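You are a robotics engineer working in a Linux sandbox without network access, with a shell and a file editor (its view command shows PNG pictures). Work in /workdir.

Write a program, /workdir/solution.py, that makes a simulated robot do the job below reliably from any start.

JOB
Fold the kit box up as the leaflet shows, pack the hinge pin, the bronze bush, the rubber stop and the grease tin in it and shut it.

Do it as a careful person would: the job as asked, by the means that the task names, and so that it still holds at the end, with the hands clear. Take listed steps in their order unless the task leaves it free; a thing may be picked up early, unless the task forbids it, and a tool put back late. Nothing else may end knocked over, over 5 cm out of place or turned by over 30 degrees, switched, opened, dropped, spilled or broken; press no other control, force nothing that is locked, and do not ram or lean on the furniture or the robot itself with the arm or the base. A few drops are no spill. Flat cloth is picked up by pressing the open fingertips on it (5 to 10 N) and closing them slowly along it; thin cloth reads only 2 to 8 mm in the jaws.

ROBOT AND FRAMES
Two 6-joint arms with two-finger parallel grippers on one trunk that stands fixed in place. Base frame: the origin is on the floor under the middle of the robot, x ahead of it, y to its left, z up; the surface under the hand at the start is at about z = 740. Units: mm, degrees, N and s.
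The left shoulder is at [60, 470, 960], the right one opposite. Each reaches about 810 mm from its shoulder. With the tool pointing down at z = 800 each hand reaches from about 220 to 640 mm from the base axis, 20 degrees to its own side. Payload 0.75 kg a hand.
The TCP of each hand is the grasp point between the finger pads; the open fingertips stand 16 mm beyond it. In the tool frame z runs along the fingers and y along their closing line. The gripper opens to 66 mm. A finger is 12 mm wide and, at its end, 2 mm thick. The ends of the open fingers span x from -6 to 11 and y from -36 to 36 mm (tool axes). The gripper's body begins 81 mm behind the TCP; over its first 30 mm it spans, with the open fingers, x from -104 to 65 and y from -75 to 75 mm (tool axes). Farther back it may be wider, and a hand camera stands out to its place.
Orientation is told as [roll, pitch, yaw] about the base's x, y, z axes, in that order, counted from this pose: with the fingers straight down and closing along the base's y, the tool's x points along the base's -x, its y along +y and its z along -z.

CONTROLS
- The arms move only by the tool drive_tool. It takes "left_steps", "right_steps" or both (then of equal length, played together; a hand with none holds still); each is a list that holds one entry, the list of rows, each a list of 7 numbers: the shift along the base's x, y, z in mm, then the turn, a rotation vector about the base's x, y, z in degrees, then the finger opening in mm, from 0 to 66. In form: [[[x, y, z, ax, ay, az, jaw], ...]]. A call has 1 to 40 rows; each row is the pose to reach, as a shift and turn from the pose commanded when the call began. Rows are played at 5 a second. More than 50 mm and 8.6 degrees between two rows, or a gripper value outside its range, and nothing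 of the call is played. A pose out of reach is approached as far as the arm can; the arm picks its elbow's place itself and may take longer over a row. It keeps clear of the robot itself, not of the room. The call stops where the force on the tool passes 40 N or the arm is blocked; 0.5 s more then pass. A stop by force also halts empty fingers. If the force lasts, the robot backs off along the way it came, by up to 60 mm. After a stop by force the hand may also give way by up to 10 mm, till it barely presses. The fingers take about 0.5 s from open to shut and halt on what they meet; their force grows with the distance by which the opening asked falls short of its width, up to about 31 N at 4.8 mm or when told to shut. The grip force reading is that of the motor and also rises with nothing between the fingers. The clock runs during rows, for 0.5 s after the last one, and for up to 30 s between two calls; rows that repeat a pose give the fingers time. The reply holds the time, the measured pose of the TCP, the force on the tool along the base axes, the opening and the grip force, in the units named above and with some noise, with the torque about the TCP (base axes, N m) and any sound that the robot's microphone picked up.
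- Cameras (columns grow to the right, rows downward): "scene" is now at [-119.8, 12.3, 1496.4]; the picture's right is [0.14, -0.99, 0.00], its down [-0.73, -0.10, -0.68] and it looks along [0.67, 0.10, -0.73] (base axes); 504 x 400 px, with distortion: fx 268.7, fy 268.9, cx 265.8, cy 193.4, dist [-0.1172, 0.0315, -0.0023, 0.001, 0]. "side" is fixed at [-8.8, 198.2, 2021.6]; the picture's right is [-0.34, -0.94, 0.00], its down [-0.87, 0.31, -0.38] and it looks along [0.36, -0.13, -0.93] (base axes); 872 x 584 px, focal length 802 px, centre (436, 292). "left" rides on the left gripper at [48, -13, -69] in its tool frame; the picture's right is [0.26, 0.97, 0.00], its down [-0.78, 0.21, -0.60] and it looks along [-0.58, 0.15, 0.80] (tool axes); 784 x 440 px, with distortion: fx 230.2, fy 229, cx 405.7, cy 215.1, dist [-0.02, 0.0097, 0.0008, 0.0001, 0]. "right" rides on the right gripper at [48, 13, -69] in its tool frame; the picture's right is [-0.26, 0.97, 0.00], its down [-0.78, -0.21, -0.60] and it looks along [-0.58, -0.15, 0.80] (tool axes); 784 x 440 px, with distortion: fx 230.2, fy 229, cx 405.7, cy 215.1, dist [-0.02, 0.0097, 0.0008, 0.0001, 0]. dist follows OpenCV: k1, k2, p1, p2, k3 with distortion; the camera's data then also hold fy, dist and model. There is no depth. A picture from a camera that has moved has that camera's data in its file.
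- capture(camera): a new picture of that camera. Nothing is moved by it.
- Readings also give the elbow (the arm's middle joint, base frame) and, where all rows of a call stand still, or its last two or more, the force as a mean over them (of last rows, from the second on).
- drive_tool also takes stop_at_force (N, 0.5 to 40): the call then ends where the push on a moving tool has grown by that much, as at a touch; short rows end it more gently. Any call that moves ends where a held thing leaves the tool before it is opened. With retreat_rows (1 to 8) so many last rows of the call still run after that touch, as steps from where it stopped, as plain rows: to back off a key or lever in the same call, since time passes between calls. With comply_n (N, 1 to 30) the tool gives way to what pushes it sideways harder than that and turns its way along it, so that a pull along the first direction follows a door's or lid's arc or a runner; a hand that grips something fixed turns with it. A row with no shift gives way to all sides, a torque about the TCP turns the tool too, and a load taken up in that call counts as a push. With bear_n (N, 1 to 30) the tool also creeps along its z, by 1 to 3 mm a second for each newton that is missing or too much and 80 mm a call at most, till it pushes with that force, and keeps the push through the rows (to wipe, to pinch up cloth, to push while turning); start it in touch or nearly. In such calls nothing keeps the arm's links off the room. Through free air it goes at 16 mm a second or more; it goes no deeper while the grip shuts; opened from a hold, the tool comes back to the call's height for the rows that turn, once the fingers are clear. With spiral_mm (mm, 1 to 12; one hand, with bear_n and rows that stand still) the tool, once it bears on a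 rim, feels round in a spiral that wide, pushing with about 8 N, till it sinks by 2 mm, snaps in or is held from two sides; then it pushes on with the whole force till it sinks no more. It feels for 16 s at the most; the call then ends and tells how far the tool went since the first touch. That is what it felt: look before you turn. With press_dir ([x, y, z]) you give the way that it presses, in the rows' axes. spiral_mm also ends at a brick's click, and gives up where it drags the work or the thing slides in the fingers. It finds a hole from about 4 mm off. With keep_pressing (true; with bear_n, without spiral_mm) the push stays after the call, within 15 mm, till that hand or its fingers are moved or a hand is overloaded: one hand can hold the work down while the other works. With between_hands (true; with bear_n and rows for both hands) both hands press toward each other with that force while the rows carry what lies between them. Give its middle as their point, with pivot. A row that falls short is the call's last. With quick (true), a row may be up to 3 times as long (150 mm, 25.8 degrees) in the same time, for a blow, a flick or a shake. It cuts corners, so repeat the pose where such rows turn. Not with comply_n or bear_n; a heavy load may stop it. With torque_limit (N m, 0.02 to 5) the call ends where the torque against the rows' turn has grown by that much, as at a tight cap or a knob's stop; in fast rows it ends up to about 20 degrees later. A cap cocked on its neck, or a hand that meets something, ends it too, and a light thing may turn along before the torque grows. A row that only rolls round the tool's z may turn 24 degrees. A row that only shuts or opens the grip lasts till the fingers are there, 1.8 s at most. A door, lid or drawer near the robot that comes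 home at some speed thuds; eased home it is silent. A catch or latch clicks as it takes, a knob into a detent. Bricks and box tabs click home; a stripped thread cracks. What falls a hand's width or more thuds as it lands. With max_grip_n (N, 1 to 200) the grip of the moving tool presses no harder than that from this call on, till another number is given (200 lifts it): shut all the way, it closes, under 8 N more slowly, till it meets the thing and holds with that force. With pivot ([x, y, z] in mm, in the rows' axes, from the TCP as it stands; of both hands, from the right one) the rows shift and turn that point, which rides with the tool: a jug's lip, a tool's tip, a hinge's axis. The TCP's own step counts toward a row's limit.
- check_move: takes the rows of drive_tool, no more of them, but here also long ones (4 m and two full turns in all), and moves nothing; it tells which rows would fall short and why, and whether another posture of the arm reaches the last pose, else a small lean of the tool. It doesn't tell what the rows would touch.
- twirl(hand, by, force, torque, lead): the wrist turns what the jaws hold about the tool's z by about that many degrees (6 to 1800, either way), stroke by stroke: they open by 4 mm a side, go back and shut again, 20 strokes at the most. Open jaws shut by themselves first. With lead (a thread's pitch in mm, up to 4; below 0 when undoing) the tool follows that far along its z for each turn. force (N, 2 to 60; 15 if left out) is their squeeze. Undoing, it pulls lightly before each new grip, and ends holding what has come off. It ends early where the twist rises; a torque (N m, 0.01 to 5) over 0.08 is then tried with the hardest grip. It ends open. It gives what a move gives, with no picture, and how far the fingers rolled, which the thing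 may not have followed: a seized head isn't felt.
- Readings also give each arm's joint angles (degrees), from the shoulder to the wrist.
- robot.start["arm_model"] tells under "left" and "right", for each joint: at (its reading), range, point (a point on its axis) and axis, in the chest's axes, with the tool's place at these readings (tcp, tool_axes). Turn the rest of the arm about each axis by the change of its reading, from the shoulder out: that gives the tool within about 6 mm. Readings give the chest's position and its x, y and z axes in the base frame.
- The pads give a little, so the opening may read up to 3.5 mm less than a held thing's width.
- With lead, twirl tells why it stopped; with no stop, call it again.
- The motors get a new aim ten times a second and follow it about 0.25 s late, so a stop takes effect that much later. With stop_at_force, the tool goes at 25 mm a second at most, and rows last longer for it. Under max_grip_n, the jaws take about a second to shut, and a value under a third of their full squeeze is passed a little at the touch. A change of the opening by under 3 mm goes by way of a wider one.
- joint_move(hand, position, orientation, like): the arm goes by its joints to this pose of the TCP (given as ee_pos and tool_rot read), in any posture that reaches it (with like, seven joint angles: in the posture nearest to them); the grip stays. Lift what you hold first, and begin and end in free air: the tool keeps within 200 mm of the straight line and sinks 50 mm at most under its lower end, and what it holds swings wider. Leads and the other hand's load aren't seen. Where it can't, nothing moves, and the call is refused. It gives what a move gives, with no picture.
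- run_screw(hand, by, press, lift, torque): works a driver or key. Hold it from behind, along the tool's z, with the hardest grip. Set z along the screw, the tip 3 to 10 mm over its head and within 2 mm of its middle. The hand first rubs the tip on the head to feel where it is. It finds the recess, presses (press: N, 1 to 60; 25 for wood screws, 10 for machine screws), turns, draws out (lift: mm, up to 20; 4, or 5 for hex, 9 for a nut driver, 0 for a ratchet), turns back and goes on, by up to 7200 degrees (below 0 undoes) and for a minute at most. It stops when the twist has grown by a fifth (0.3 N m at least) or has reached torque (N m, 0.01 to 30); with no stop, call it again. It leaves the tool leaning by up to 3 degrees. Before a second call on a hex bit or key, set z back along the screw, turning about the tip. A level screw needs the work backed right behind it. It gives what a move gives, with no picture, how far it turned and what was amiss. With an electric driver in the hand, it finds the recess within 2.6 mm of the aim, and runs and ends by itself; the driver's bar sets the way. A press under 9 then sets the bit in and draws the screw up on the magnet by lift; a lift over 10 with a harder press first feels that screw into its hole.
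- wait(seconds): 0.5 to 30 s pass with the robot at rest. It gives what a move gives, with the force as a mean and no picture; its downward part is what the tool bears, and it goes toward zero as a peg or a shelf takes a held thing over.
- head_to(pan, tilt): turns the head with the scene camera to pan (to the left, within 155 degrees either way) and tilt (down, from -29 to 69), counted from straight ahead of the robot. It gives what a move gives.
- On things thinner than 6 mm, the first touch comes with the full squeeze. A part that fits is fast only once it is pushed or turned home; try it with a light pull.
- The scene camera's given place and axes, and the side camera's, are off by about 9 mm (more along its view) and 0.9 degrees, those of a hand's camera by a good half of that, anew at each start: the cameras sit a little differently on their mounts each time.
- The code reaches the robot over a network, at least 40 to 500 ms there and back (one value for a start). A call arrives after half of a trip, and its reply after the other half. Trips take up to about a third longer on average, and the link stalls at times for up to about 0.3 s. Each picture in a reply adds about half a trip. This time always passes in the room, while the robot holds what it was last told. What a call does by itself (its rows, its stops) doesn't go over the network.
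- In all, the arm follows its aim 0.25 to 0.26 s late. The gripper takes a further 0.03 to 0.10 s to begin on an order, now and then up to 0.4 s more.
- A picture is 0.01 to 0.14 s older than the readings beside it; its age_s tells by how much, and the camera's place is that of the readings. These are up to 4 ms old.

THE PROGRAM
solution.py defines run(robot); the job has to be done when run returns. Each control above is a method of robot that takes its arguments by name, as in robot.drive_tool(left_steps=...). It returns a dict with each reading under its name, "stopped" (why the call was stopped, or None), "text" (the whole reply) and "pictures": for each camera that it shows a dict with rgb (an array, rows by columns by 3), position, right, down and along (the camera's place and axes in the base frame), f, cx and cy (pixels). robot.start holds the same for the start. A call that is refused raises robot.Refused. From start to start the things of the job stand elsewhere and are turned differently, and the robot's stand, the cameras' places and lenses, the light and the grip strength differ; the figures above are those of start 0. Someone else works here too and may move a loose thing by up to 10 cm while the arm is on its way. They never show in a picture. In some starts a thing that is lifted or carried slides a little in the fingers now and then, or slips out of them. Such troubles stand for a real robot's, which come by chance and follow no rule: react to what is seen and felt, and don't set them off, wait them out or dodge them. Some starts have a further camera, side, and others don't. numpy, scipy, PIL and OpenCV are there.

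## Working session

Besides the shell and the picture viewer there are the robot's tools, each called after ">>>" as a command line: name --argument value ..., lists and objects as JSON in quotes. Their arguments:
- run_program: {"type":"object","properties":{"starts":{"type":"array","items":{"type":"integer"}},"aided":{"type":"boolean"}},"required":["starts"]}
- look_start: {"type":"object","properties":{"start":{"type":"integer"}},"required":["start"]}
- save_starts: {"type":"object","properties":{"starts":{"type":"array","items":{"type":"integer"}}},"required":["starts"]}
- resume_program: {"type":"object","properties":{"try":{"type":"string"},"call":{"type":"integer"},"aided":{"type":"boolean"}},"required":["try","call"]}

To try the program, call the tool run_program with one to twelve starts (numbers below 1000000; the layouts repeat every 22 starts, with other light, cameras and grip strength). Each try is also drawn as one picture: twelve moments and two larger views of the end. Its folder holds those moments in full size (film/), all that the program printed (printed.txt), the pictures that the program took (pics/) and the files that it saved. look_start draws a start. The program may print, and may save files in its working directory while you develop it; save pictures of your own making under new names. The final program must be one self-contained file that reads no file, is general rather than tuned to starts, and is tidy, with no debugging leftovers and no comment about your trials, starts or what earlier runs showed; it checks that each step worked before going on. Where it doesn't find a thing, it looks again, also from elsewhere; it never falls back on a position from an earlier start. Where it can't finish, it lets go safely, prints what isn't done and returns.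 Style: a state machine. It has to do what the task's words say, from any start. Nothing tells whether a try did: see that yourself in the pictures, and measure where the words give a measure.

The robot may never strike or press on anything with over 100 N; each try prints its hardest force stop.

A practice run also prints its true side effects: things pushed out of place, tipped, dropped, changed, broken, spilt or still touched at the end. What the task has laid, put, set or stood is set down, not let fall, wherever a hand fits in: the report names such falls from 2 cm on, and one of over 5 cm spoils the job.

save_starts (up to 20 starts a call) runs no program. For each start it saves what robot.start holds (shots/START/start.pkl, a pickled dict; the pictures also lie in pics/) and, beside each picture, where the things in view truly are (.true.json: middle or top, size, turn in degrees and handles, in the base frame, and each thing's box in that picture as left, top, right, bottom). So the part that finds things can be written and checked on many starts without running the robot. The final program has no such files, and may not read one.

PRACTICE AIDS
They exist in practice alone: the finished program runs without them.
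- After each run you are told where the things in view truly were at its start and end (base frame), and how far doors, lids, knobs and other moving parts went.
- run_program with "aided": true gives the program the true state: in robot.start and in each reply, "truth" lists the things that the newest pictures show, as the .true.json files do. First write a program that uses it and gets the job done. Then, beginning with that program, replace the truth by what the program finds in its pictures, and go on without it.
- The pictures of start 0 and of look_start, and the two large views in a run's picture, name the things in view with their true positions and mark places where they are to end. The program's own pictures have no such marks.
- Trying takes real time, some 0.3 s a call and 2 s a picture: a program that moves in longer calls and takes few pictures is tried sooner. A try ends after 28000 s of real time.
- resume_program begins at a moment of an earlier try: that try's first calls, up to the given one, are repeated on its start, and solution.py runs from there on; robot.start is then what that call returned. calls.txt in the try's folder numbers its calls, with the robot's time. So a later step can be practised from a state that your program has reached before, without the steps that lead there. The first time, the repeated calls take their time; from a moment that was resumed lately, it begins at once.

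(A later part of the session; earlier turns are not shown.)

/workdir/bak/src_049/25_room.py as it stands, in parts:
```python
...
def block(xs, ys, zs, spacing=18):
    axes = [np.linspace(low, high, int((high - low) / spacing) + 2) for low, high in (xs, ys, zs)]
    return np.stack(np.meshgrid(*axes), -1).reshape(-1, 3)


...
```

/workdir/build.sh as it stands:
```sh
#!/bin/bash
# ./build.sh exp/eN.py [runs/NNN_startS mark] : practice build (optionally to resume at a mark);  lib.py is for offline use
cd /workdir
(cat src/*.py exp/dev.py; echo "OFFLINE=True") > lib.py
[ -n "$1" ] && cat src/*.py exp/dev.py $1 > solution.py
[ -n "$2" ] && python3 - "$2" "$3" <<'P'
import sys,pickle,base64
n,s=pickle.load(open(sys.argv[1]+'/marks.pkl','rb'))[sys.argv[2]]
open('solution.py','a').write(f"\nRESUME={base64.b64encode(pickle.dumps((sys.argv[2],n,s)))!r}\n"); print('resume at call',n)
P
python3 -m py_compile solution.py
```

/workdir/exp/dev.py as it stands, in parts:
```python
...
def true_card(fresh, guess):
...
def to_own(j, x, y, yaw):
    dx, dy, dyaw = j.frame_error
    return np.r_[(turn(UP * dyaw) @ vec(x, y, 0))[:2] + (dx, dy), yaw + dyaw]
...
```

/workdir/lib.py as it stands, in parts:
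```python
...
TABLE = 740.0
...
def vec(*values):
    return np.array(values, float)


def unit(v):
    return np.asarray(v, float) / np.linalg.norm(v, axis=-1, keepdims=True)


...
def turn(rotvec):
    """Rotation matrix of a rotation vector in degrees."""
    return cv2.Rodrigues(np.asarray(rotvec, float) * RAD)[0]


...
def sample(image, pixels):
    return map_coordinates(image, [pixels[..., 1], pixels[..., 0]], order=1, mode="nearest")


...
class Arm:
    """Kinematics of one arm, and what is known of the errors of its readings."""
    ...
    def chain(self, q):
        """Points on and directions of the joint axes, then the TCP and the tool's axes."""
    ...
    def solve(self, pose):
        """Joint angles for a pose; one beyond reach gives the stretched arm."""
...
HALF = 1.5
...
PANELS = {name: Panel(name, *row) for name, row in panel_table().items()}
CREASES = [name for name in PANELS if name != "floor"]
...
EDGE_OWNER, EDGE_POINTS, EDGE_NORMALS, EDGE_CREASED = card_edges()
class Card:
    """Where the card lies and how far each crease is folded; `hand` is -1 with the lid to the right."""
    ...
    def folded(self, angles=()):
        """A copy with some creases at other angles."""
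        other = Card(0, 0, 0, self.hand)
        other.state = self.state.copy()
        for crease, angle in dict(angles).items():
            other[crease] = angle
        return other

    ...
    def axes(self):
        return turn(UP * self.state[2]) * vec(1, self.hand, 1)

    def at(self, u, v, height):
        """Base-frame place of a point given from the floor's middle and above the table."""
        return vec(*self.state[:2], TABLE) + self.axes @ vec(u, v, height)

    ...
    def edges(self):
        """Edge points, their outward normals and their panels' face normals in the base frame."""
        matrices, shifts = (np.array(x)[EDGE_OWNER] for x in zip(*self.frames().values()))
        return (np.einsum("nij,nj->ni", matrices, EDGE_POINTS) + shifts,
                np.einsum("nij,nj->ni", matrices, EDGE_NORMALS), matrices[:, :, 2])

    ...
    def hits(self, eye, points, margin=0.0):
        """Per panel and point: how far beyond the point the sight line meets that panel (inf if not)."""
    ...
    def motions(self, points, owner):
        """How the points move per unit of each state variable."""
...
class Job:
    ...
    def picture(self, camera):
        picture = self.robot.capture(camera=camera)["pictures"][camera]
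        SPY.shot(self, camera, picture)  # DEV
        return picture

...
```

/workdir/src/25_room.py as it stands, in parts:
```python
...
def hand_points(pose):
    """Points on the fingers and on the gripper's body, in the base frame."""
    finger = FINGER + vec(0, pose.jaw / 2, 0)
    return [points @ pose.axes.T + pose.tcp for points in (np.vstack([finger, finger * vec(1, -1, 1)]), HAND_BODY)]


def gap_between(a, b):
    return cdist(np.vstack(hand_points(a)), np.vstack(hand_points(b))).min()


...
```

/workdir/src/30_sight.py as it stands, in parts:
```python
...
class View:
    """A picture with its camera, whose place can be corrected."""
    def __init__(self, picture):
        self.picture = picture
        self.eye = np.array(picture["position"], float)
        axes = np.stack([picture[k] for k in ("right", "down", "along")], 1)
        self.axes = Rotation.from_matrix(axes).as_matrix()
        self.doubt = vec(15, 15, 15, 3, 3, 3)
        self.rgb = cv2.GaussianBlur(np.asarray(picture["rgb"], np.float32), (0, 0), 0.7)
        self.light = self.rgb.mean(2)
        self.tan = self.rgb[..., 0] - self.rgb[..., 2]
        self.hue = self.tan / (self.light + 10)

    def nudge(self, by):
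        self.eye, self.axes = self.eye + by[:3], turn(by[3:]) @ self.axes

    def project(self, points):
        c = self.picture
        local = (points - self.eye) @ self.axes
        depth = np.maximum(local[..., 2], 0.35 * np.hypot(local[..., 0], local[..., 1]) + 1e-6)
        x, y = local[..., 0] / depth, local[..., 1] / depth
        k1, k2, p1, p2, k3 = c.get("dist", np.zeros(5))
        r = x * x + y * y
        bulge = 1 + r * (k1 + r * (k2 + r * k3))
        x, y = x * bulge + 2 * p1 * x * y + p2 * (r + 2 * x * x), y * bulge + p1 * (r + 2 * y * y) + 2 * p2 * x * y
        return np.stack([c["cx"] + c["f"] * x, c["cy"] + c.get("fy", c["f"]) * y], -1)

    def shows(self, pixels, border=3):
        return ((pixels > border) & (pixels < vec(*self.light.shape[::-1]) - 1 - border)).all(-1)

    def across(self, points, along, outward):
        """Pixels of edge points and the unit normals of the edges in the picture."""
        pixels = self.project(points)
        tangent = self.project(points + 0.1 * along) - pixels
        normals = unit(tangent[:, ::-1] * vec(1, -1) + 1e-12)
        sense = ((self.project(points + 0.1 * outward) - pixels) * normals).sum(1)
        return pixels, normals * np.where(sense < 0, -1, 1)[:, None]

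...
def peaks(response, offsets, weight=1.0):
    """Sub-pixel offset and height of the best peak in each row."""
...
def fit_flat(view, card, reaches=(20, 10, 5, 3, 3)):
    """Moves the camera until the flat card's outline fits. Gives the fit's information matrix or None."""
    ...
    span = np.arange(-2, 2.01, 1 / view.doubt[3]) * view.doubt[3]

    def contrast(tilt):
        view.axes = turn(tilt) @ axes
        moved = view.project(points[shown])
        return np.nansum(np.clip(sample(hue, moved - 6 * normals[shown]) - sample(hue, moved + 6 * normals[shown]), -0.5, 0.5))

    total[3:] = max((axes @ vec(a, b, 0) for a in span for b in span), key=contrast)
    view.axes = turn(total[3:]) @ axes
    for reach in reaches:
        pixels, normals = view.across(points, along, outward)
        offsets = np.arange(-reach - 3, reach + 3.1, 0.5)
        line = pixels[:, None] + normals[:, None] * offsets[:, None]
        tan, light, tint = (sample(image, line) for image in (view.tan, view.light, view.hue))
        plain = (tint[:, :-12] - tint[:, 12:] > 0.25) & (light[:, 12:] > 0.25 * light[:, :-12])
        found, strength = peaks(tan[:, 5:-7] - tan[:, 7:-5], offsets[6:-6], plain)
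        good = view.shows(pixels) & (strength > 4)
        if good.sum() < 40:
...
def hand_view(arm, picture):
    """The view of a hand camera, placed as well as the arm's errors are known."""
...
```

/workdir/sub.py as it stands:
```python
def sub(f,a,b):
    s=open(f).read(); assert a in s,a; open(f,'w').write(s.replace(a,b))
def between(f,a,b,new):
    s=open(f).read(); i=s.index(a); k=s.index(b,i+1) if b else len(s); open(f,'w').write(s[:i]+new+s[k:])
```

```bash
cd /workdir && ls runs/050_start32/pics | head -30; ls runs/050_start32/pics/*.png | wc -l; cat > exp/data.py <<'E'
import pickle, glob, numpy as np, cv2, sys
sys.path.insert(0,'/workdir')
from lib import *
def load(d):
    log = pickle.load(open(f"/workdir/runs/{d}/log.pkl","rb"))
    files = sorted(glob.glob(f"/workdir/runs/{d}/pics/*.png"), key=lambda f:(int(f.split('/')[-1].split('_')[0])))
    files = files[len(files)-len(log):]
    for e,f in zip(log,files):
        assert f.endswith(e['camera']+'.png'),(f,e['camera'])
        e['file']=f
    return log
def pic(e): return dict(e['data'], rgb=cv2.imread(e['file'])[...,::-1].copy())
def arm_of(e,name):
    a=Arm.__new__(Arm); a.name=name; a.side=1 if name=='left' else -1; a.shoulder=vec(60,470*a.side,960)
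    a.joints,a.opening,a.errors,a.mount_error,a.mount=e['arms'][name]; return a
def looks(log):
    out={}
    for e in log: out.setdefault(e['look'],[]).append(e)
    return out
if __name__=='__main__':
    for k,es in looks(load(sys.argv[1])).items(): print(k,es[0]['tag'],''.join(e['camera'][0] for e in es),end=' | ')
E
./build.sh; python3 exp/data.py 050_start32
```

```text
000_left.json
000_left.png
000_right.json
000_right.png
000_scene.json
000_scene.png
000_side.json
000_side.png
004_scene.json
004_scene.png
006_left.json
006_left.png
009_left.json
009_left.png
011_left.json
011_left.png
014_left.json
014_left.png
016_left.json
016_left.png
019_left.json
019_left.png
023_right.json
023_right.png
025_right.json
025_right.png
027_right.json
027_right.png
030_right.json
030_right.png
189
0 None sllllllrrrrrrlr | 1 None slr | 2 fasilo0 slr | 3 fasilo0 slr | 4 fasilo0 sr | 5 fasilo0 slr | 6 fasilo1 sr | 7 fasilo1 slr | 8 nesilo0 sr | 9 nesilo0 slr | 10 nesilo1 sr | 11 nesilo1 slr | 12 inlo0 sr | 13 inlo0 slr | 14 fawilo0 sl | 15 fawilo0 slr | 16 fawilo1 sl | 17 fawilo1 slr | 18 newilo0 sl | 19 newilo0 slr | 20 fllo0 sl | 21 fllo0 slr | 22 nesiup0 slr | 23 nesiup0 slr | 24 nesiup1 slr | 25 nesiup1 slr | 26 fasiup0 slr | 27 fasiup0 slr | 28 fasiup1 slr | 29 fasiup1 slr | 30 nebaea0 slr | 31 nebaea0 slr | 32 nebaea1 slr | 33 nebaea1 slr | 34 fabaea0 slr | 35 fabaea0 slr | 36 fabaea1 slr | 37 fabaea1 slr | 38 nefrea0 srl | 39 nefrea0 slr | 40 fafrea0 srl | 41 fafrea0 slr | 42 frwalo0 srl | 43 frwalo0 sr | 44 frwalo0 sr | 45 frwalo0 slr | 46 newiin0 srl | 47 newiin0 slr | 48 fawiin0 srl | 49 fawiin0 slr | 50 bawaup0 slr | 51 bawaup0 slr | 52 hipipa0 r | 53 hipipa0 slr | 54 brbupa0 r | 55 brbupa0 slr | 56 brbupa1 r | 57 brbupa1 slr | 58 rustpa0 l | 59 rustpa0 slr | 60 grtipa0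 l | 61 grtipa0 slr | 62 lish0 sr | 63 lish0 sr | 64 lish0 slr | 65 end0 s | 
```

```bash
cd /workdir && cat > exp/mont.py <<'E'
from data import *
L=looks(load(sys.argv[1])); rows=[]
for k in map(int,sys.argv[2:]):
    row=[]
    for cam in ('scene','left','right'):
        e=[e for e in L[k] if e['camera']==cam]
        im=np.zeros((360,600,3),np.uint8)
        if e:
            im=cv2.imread(e[0]['file'])
            im=cv2.resize(im[140:260,166:366],(600,360),interpolation=cv2.INTER_CUBIC) if cam=='scene' else im[0:360,100:700][::-1,::-1]
        row.append(im)
    rows.append(np.hstack(row))
cv2.imwrite('/workdir/pics/m.png',np.vstack(rows))
E
cd exp; python3 mont.py 050_start32 21 29 41 51
```

```text
(no output)
```

View /workdir/pics/m.png

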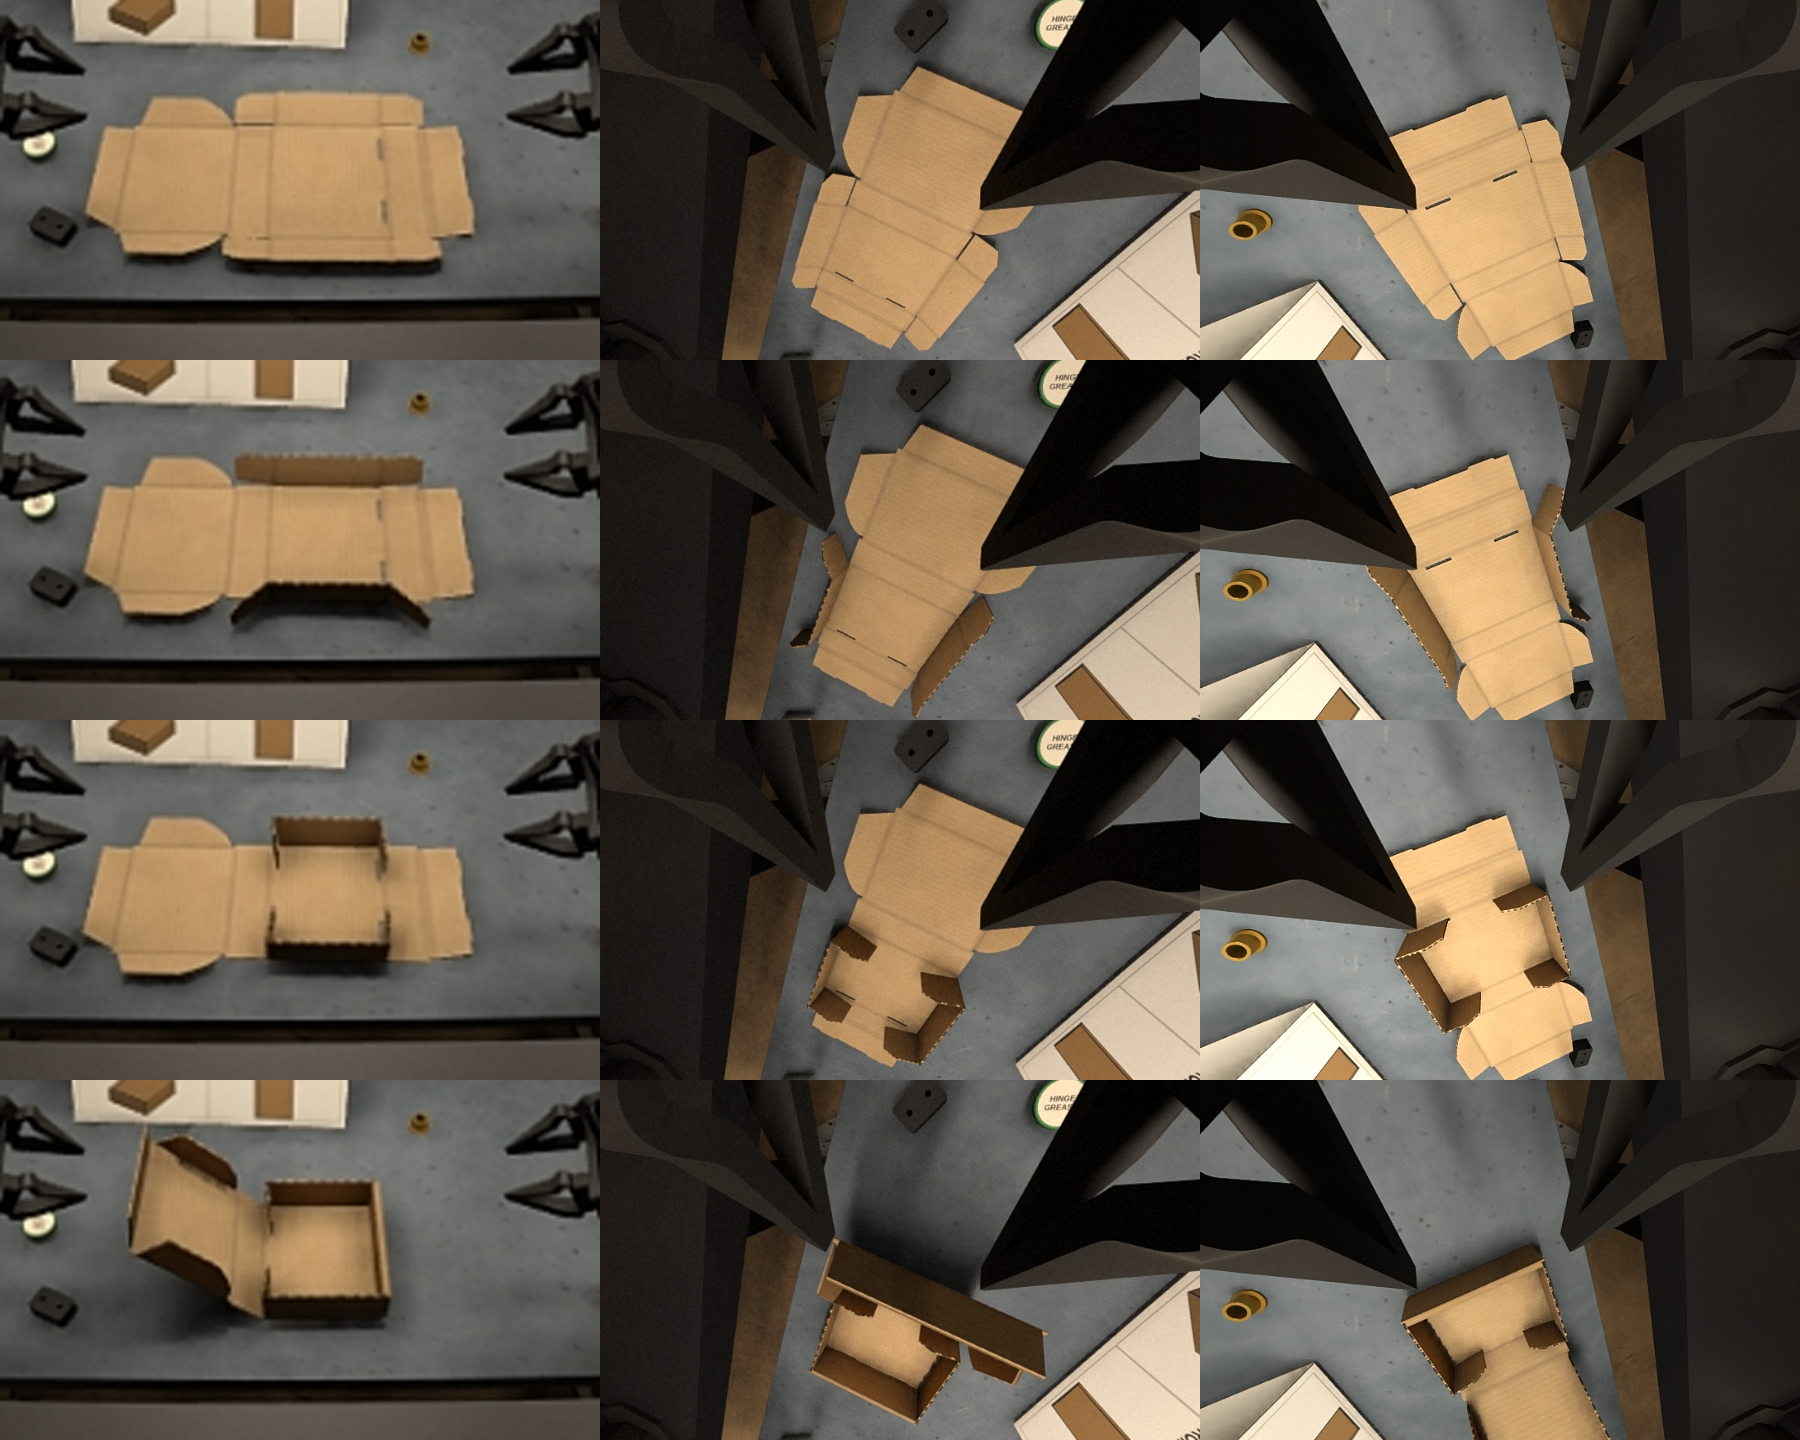

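```bash
cd /workdir && cp -r src bak/src_050 && cat > src/32_track.py <<'E'


# ---------------------------------------------------------------- following the card

EDGE_PARENT = np.array([list(PANELS).index(panel.parent or "floor") for panel in PANELS.values()])[EDGE_OWNER]


def dot(a, b):
    return (a * b).sum(-1)


def brightness(normals):
    """Logarithm of the light that card facing these ways gets from above."""
    return np.log(np.interp(normals[:, 2], (-1, 0, 1), (0.15, 0.35, 1)))


class Contours:
    """The card's edges that a view should show, each against the table or against lighter or darker card."""

    def __init__(self, view, card):
        points, outward, faces = card.edges()
        sight, along = unit(points - view.eye), np.cross(faces, outward)
        faces = faces * -np.sign(dot(faces, sight))[:, None]
        beside = unit(np.cross(along, sight))
        beside *= np.sign(dot(beside, outward))[:, None]
        beyond = card.hits(view.eye, np.vstack([points - 3 * beside, points + 5 * beside]))
        inner, outer = np.where(np.isfinite(beyond).any(0), beyond.argmin(0), -1).reshape(2, -1)
        light = brightness(faces[np.searchsorted(EDGE_OWNER, np.arange(len(PANELS)))])
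        face, cut, behind = light[inner], brightness(outward) - 0.3, light[outer]
        far_rim = (dot(outward, sight) < 0) & ~EDGE_CREASED & ((outer < 0) | (np.abs(cut - behind) > np.abs(cut - face)))
        points = points + HALF * faces * np.where(far_rim, -1, 1)[:, None]
        pixels, normals = view.across(points, along, beside)
        shown = (inner == EDGE_OWNER) | (EDGE_CREASED & (inner == EDGE_PARENT))
        shown &= (outer < 0) | ((np.abs(face - behind) > 0.4) & (EDGE_CREASED | (beyond.min(0)[len(points):] > 0)))
        shown &= view.shows(pixels) & (sample(view.robot, pixels) == 0)
        self.view, self.owner, self.points = view, EDGE_OWNER[shown], points[shown]
        self.pixels, self.normals = pixels[shown], normals[shown]
        self.sense = np.where(outer < 0, 0, np.sign(face - behind))[shown, None]
        self.weight = np.minimum(1, np.linalg.norm(view.project((points + 4 * along)[shown]) - self.pixels, axis=1) / 3)

    def profiles(self, offsets):
        """Across each edge: a tone that falls by about 0.5 where the edge is, and a value that falls most steeply there."""
        line = self.pixels[:, None] + self.normals[:, None] * offsets[:, None]
        tan, light = sample(self.view.tan, line), sample(self.view.light, line) + 10
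        return np.where(self.sense, self.sense * np.log(light), tan / light), np.where(self.sense, self.sense * light, tan)

    def support(self):
        """From 0 to 1, how plainly the picture shows each edge."""
        tone = self.profiles(vec(-2.5, -1.2, 1.2, 2.5))[0]
        return np.clip((tone[:, :2] - tone[:, :1:-1]) / vec(0.4, 0.3), 0, 1).mean(1)

    def offsets(self, reach):
        """Pixels from each edge to where the picture has it, and the weight of that find."""
        offsets = np.arange(-reach - 2, reach + 2.1, 0.5)
        tone, value = self.profiles(offsets)
        plain = (tone[:, :-8] - tone[:, 8:] > 0.2) / (1 + (offsets[4:-4] / reach) ** 2)
        found, strength = peaks(value[:, 3:-5] - value[:, 5:-3], offsets[4:-4], plain)
        return found, self.weight * (strength > 2)


def evidence(views, card):
    """For each panel, by how much the edges that the views show outweigh those that they lack."""
    total = np.zeros(len(PANELS))
    for view in views:
        contours = Contours(view, card)
        total += np.bincount(contours.owner, contours.weight * (contours.support() - 0.45), len(PANELS))
    return total


def refine(views, card, reaches):
    """Fits the card's place, its folded creases and slightly also the cameras to the edges found within `reaches` mm."""
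    size, start = len(card.state), card.state.copy()
    doubt = np.r_[15, 15, 3, np.where(start[3:], 4, 1e-6), np.concatenate([view.doubt for view in views])]
    for reach in reaches:
        slopes, found, weights, spans = [], [], [], []
        for index, view in enumerate(views):
            contours = Contours(view, card)
            span = max(2, round(reach * view.picture["f"] / np.linalg.norm(card.at(0, 0, 0) - view.eye)))
            per_mm, per_nudge = view.slopes(contours.points, contours.normals)
            slope = np.zeros((len(per_mm), len(doubt)))
            slope[:, :size] = dot(card.motions(contours.points, contours.owner), per_mm).T
            slope[:, size + 6 * index:][:, :6] = per_nudge
            for column, values in zip((slopes, found, weights, spans), (slope, *contours.offsets(span), [span] * len(slope))):
                column.append(values)
        slope, found, weight, span = map(np.concatenate, (slopes, found, weights, spans))
        moved, step = np.concatenate([card.state - start] + [view.nudged for view in views]), np.zeros(len(doubt))
        for scale in (1, 0.5, 0.3, 0.3):
            weighted = slope.T * weight / (1 + ((found - slope @ step) / (scale * span)) ** 2) ** 2
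            step = np.linalg.solve(weighted @ slope + np.diag(doubt ** -2), weighted @ found - moved / doubt ** 2)
        card.state += step[:size] * (doubt[:size] > 1)
        for view, nudge in zip(views, step[size:].reshape(-1, 6)):
            view.nudge(nudge)


def scan(views, card, crease):
    """The card with this crease at the angle that the views bear out best."""
    angles = np.r_[card[crease], -64 if "ear" in crease else 0:125:4.0]
    options = [card.folded({crease: angle}) for angle in angles]
    options = options[:1] + [option for option in options[1:] if option.edges()[0][:, 2].min() > TABLE - 2]
    return max(options, key=lambda option: evidence(views, option).sum() - min(4, abs(option[crease] - card[crease]) / 5))


def track(views, card, creases):
    """The card as the views show it, starting from a guess in which `creases` may be far off."""
    card = card.folded()
    for view in views:
        view.nudge(-view.nudged)
    refine(views, card, (16, 8, 4))
    for _ in range(2):
        doubted = [name for name, proof in zip(CREASES, evidence(views, card)[1:]) if proof < -1 or name in creases]
        for crease in doubted:
            card = scan(views, card, crease)
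        refine(views, card, (4, 2))
        creases = ()
    return card
E
python3 - <<'E'
import sys; sys.path.insert(0,'/workdir')
from sub import *
f='/workdir/src/30_sight.py'
sub(f,'''        self.doubt = vec(15, 15, 15, 3, 3, 3)
''','''        self.doubt, self.nudged = vec(15, 15, 15, 3, 3, 3), np.zeros(6)
''')
sub(f,'''        self.hue = self.tan / (self.light + 10)

    def nudge(self, by):
        self.eye, self.axes = self.eye + by[:3], turn(by[3:]) @ self.axes
''','''        self.hue = self.tan / (self.light + 10)
        self.robot = np.zeros(self.light.shape, np.float32)

    def nudge(self, by):
        self.eye, self.axes, self.nudged = self.eye + by[:3], turn(by[3:]) @ self.axes, self.nudged + by

    def mask(self, arms):
        """Marks what the arms hide."""
        for arm in arms:
            for piece in arm_pieces(arm):
                pixels = self.project(piece[(piece - self.eye) @ self.axes[:, 2] > 5])
                if len(pixels):
                    cv2.fillConvexPoly(self.robot, cv2.convexHull(pixels.round().astype(np.int32)), 1)
        self.robot = cv2.dilate(self.robot, np.ones((7, 7)))
''')
sub('/workdir/src/25_room.py','''def gap_between(a, b):
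    return cdist(np.vstack(hand_points(a)), np.vstack(hand_points(b))).min()
''','''def arm_pieces(arm):
    """Point clouds of the two fingers, the gripper's body, the forearm and the upper arm."""
    fingers, palm = hand_points(arm.pose)
    joints, girth = arm.chain(arm.joints)[0], block(*[(-30, 30)] * 3, spacing=99)
    return [*np.split(fingers, 2), palm] + [np.vstack([girth + joints[a], girth + joints[b]]) for a, b in ((2, 4), (1, 2))]
''')
E
cat >> exp/dev.py <<'E'
def gap_between(a, b):
    return cdist(np.vstack(hand_points(a)), np.vstack(hand_points(b))).min()
E
cat >> exp/data.py <<'E'
class J: pass
def truth_of(es, guess):
    fresh={}
    for e in es: fresh.update(e['true'])
    j=J(); j.frame_error=es[0]['frame_error']; c=true_card(fresh,guess); c.state[:3]=to_own(j,*c.state[:3])
    known=set().union(*[e['angles'] for e in es]); return c,known
def card_of(e):
    c=Card(0,0,0,e['hand']); c.state[:]=e['state']; return c
def scene_error(L):
    v=View(pic(L[0][0])); v.doubt=vec(9,9,9,1,1,1); assert fit_flat(v,card_of(L[1][0]),(5,3,2,2)) is not None; return v.nudged
def views_of(es,err):
    out=[]
    for e in es:
        arms={n:arm_of(e,n) for n in ('left','right')}
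        if e['camera']=='scene': v=View(pic(e)); v.nudge(err); v.nudged=np.zeros(6); v.doubt=vec(.7,.7,.7,.01,.01,.01)
        else: v=hand_view(arms[e['camera']],pic(e)); v.doubt=vec(1,1,1,.2,.2,.2)
        v.mask(arms.values()); out.append(v)
    return out
def draw(views,card,S=2):
    row=[]
    for v in views:
        c=Contours(v,card); sup=c.support(); scene=v.light.shape[1]<600
        x0,y0,k=(166,140,3) if scene else (100,0,1)
        im=v.picture['rgb'][...,::-1].copy(); im[v.robot>0,0]=120
        im=cv2.resize(im[y0:y0+360//k,x0:x0+600//k],None,fx=k*S,fy=k*S,interpolation=cv2.INTER_CUBIC)
        for p,s,n in zip(c.pixels,sup,c.sense[:,0]):
            cv2.circle(im,tuple(int(x) for x in ((p-(x0,y0)+.5)*k*S-.5).round()),1,(0,0,255) if s<.45 else (255,255,0) if n else (0,255,0),-1)
        row.append(im if scene else im[::-1,::-1])
    return np.hstack(row+[row[0]*0]*(3-len(row)))
E
./build.sh; cd exp; cat > t1.py <<'E'
from data import *
L=looks(load(sys.argv[1])); err=scene_error(L); print(err); rows=[]
for k in map(int,sys.argv[2:]):
    c,known=truth_of(L[k],card_of(L[k][0])); vs=views_of(L[k],err); t=time.time(); print(evidence(vs,c),time.time()-t); rows.append(draw(vs,c,1))
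cv2.imwrite('/workdir/pics/m.png',np.vstack(rows))
E
python3 t1.py 050_start32 22 41 51 64
```

```text
[ -3.3   4.2 -14.1  -0.4  -1.3  -0.6]
[ 0.   0.   0.  10.9 -0.1 -0.3  2.7  3.7  3.5  1.3  1.6 -2.   0.  -0.4 -0.3] 0.028748512268066406
[ 0.1 -1.6  0.2  9.8  0.3  2.7 15.1 -3.8  1.6 10.6 11.2 28.3 31.  18.9  8.5] 0.020193815231323242
[-0.1  7.6 14.3 15.9  1.9  0.3 11.7 -1.8  0.5  8.   0.8 24.   0.  14.1 14. ] 0.01300191879272461
[-0.1  7.1 16.1  4.6  1.1 29.2 11.7 -4.7  0.6  0.1  0.  21.5  0.   0.  -5.9] 0.012138605117797852
```

View /workdir/pics/m.png

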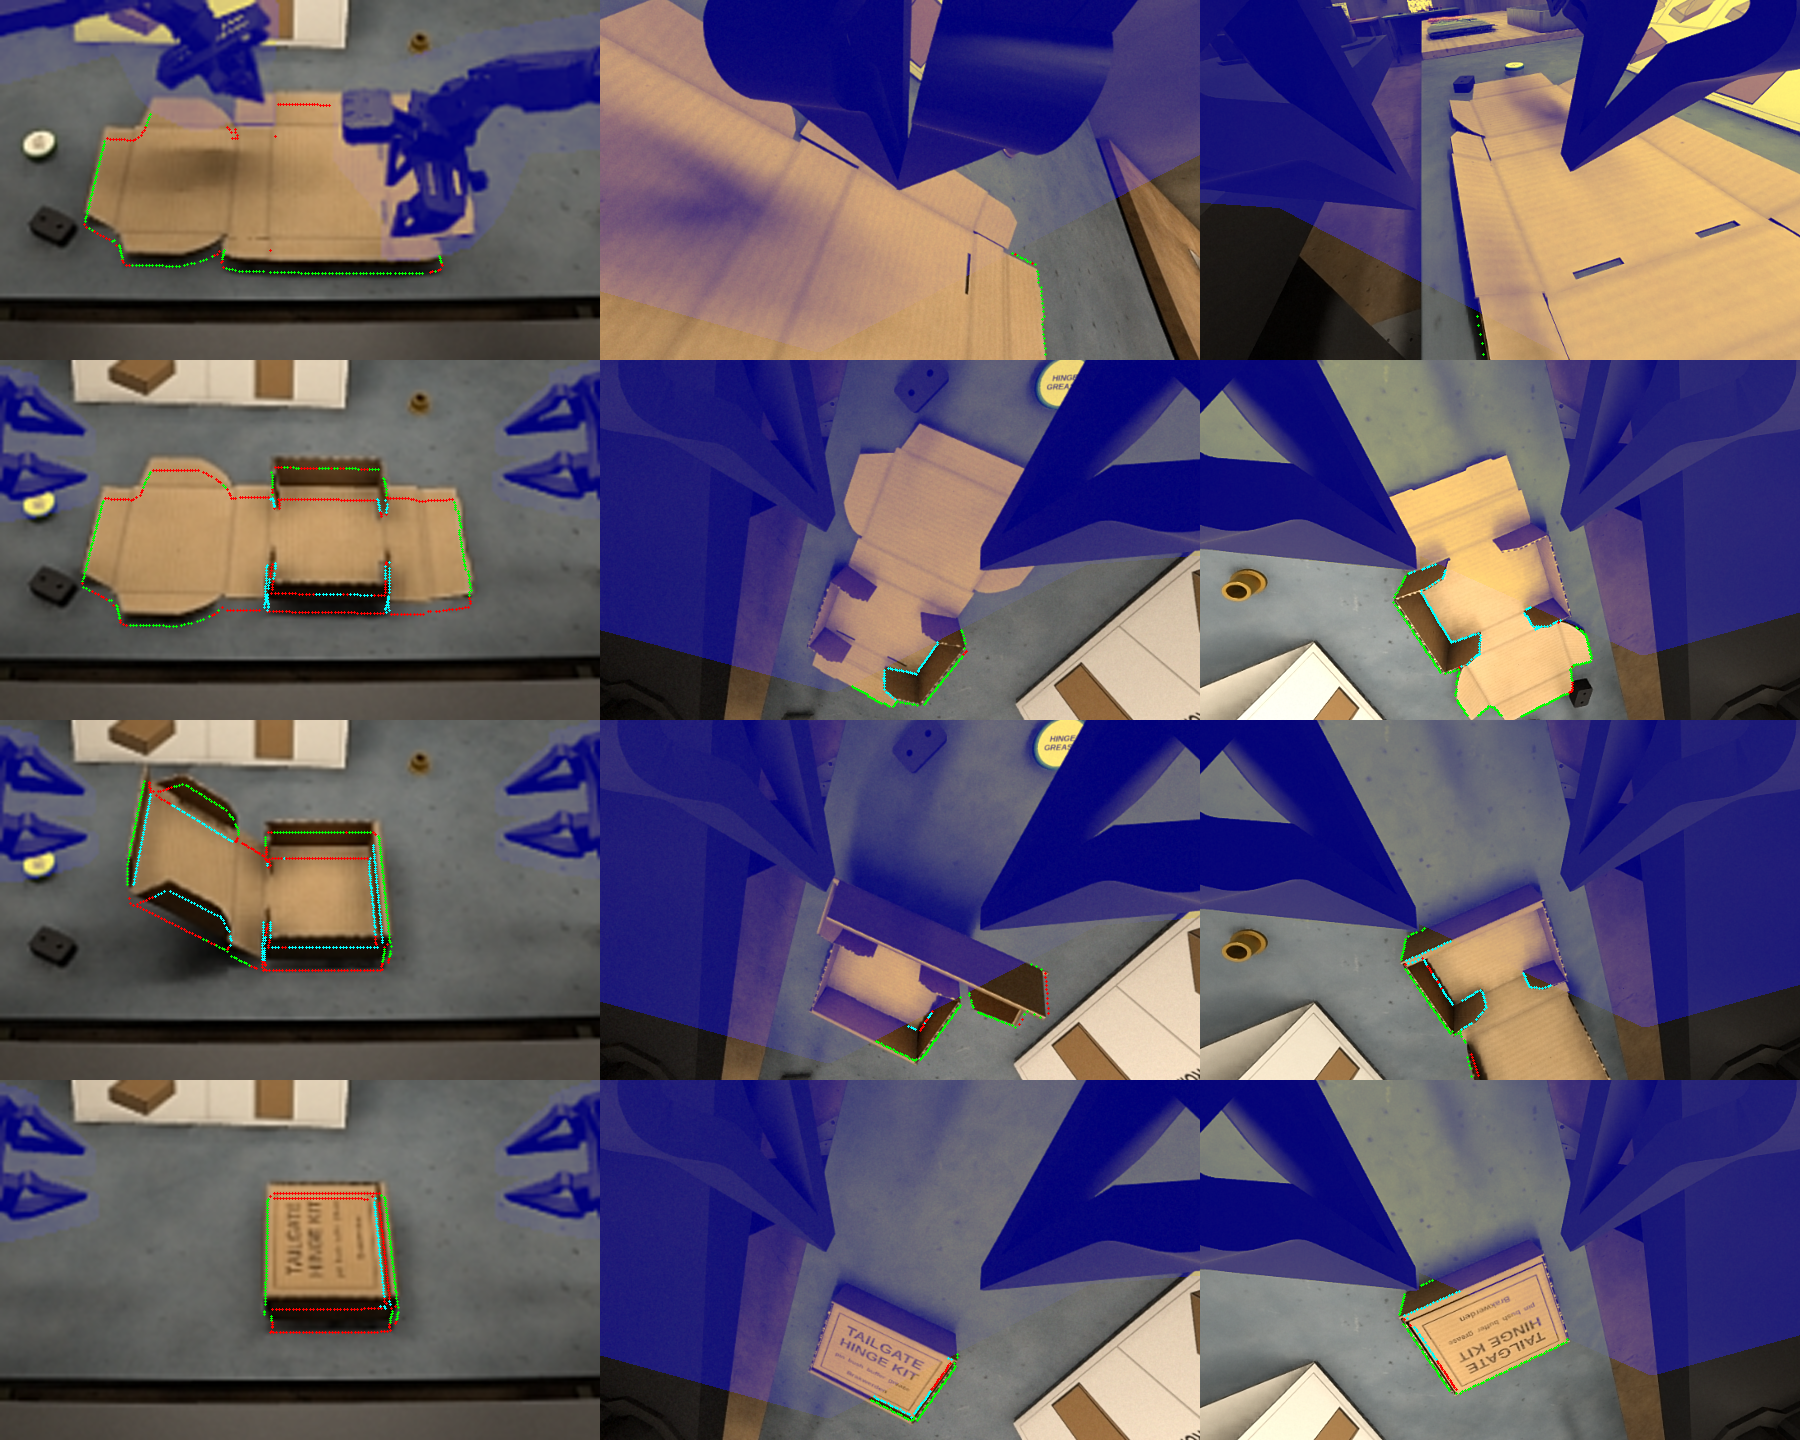

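```bash
cd /workdir/exp && python3 - <<'E'
from data import *
np.set_printoptions(precision=3)
for d in ("050_start32","050_start0","050_start5","050_start21","050_start2","050_start16"):
    L=looks(load(d))
    for k in (0,1):
        e=L[k][0]; v=View(pic(e)); v.doubt=vec(9,9,9,1,1,1); ok=fit_flat(v,card_of(L[1][0]),(5,3,2,2)) is not None
        print(d,k,e['data']['position'],e['data']['along'],e['data'].get('age_s'),ok,v.nudged.round(1))
E
```

```text
050_start32 0 [-124.1   -0.1 1489.4] [ 0.616 -0.001 -0.788] 0.021 True [ -3.3   4.2 -14.1  -0.4  -1.3  -0.6]
050_start32 1 [-124.1   -0.1 1489.4] [ 0.616 -0.001 -0.788] 0.035 True [ -3.3   3.9 -13.9  -0.3  -1.3  -0.6]
050_start0 0 [-123.9    0.  1489.5] [ 0.617  0.001 -0.787] 0.021 True [ -1.    4.6 -19.1  -0.1  -0.7  -0.6]
050_start0 1 [-123.9    0.  1489.5] [ 0.617  0.001 -0.787] 0.018 True [ -1.1   4.  -19.1  -0.1  -0.7  -0.6]
050_start5 0 [-120.6    0.1 1484.8] [ 0.615  0.001 -0.789] 0.046 True [-27.8   5.7  15.2  -0.9  -1.    0.4]
050_start5 1 [-120.6    0.1 1484.8] [ 0.615  0.001 -0.789] 0.015 True [-27.6   5.5  15.9  -0.8  -1.    0.4]
050_start21 0 [-123.9    0.  1489.5] [ 0.616  0.    -0.788] 0.132 True [ -6.3  -0.3 -17.   -0.4  -0.8  -0.1]
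050_start21 1 [-123.9    0.  1489.5] [ 0.616  0.    -0.788] 0.112 True [ -6.5   0.7 -17.   -0.5  -0.8  -0.2]
050_start2 0 [-124.    -0.1 1489.5] [ 0.616 -0.001 -0.788] 0.021 True [-16.8  -1.7  -9.    0.5  -1.    0.3]
050_start2 1 [-124.    -0.1 1489.5] [ 0.616 -0.001 -0.788] 0.04 True [-16.8  -2.   -9.    0.5  -1.    0.3]
050_start16 0 [-124.1    0.  1489.3] [ 0.615  0.    -0.788] 0.03 True [-11.5  -4.7   1.4  -0.   -1.2  -0.4]
050_start16 1 [-124.1    0.  1489.3] [ 0.615  0.    -0.789] 0.022 True [-11.3  -5.    1.8  -0.   -1.2  -0.3]
```

```bash
cd /workdir && python3 - <<'E'
from sub import *
f='/workdir/src/30_sight.py'
sub(f,'''    view.axes = turn(total[3:]) @ axes
    for reach''','''    view.axes = axes
    view.nudge(total)
    for reach''')
sub(f,'''                if len(pixels):
''','''                if len(pixels) and np.linalg.norm(piece - self.eye, axis=1).min() > 16:
''')
E
./build.sh; cd exp; python3 t1.py 050_start32 22 41 51 64
```

```text
[ -3.3   4.2 -14.1  -0.4  -0.3  -0.6]
[ 0.  -0.6 -0.4 10.9 -0.1  0.1 23.7 17.8  4.5  2.   7.7 13.7  3.5 -0.4  7.6] 0.010253667831420898
[ 0.5 10.4  0.8 33.5 14.7  3.9 33.  47.9 36.8 34.1 26.9 43.7 33.7 33.9 27.4] 0.011024713516235352
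[ 0.2 32.  30.5 39.1  5.1  2.  30.  45.7  1.2 21.9 17.8 36.9  0.  23.6 22.1] 0.010433197021484375
[  0.2  29.8  30.8  19.4  29.9  52.7  22.2  15.1   1.2   0.8 -18.4  30.9   0.    0.    2.3] 0.010201215744018555
```

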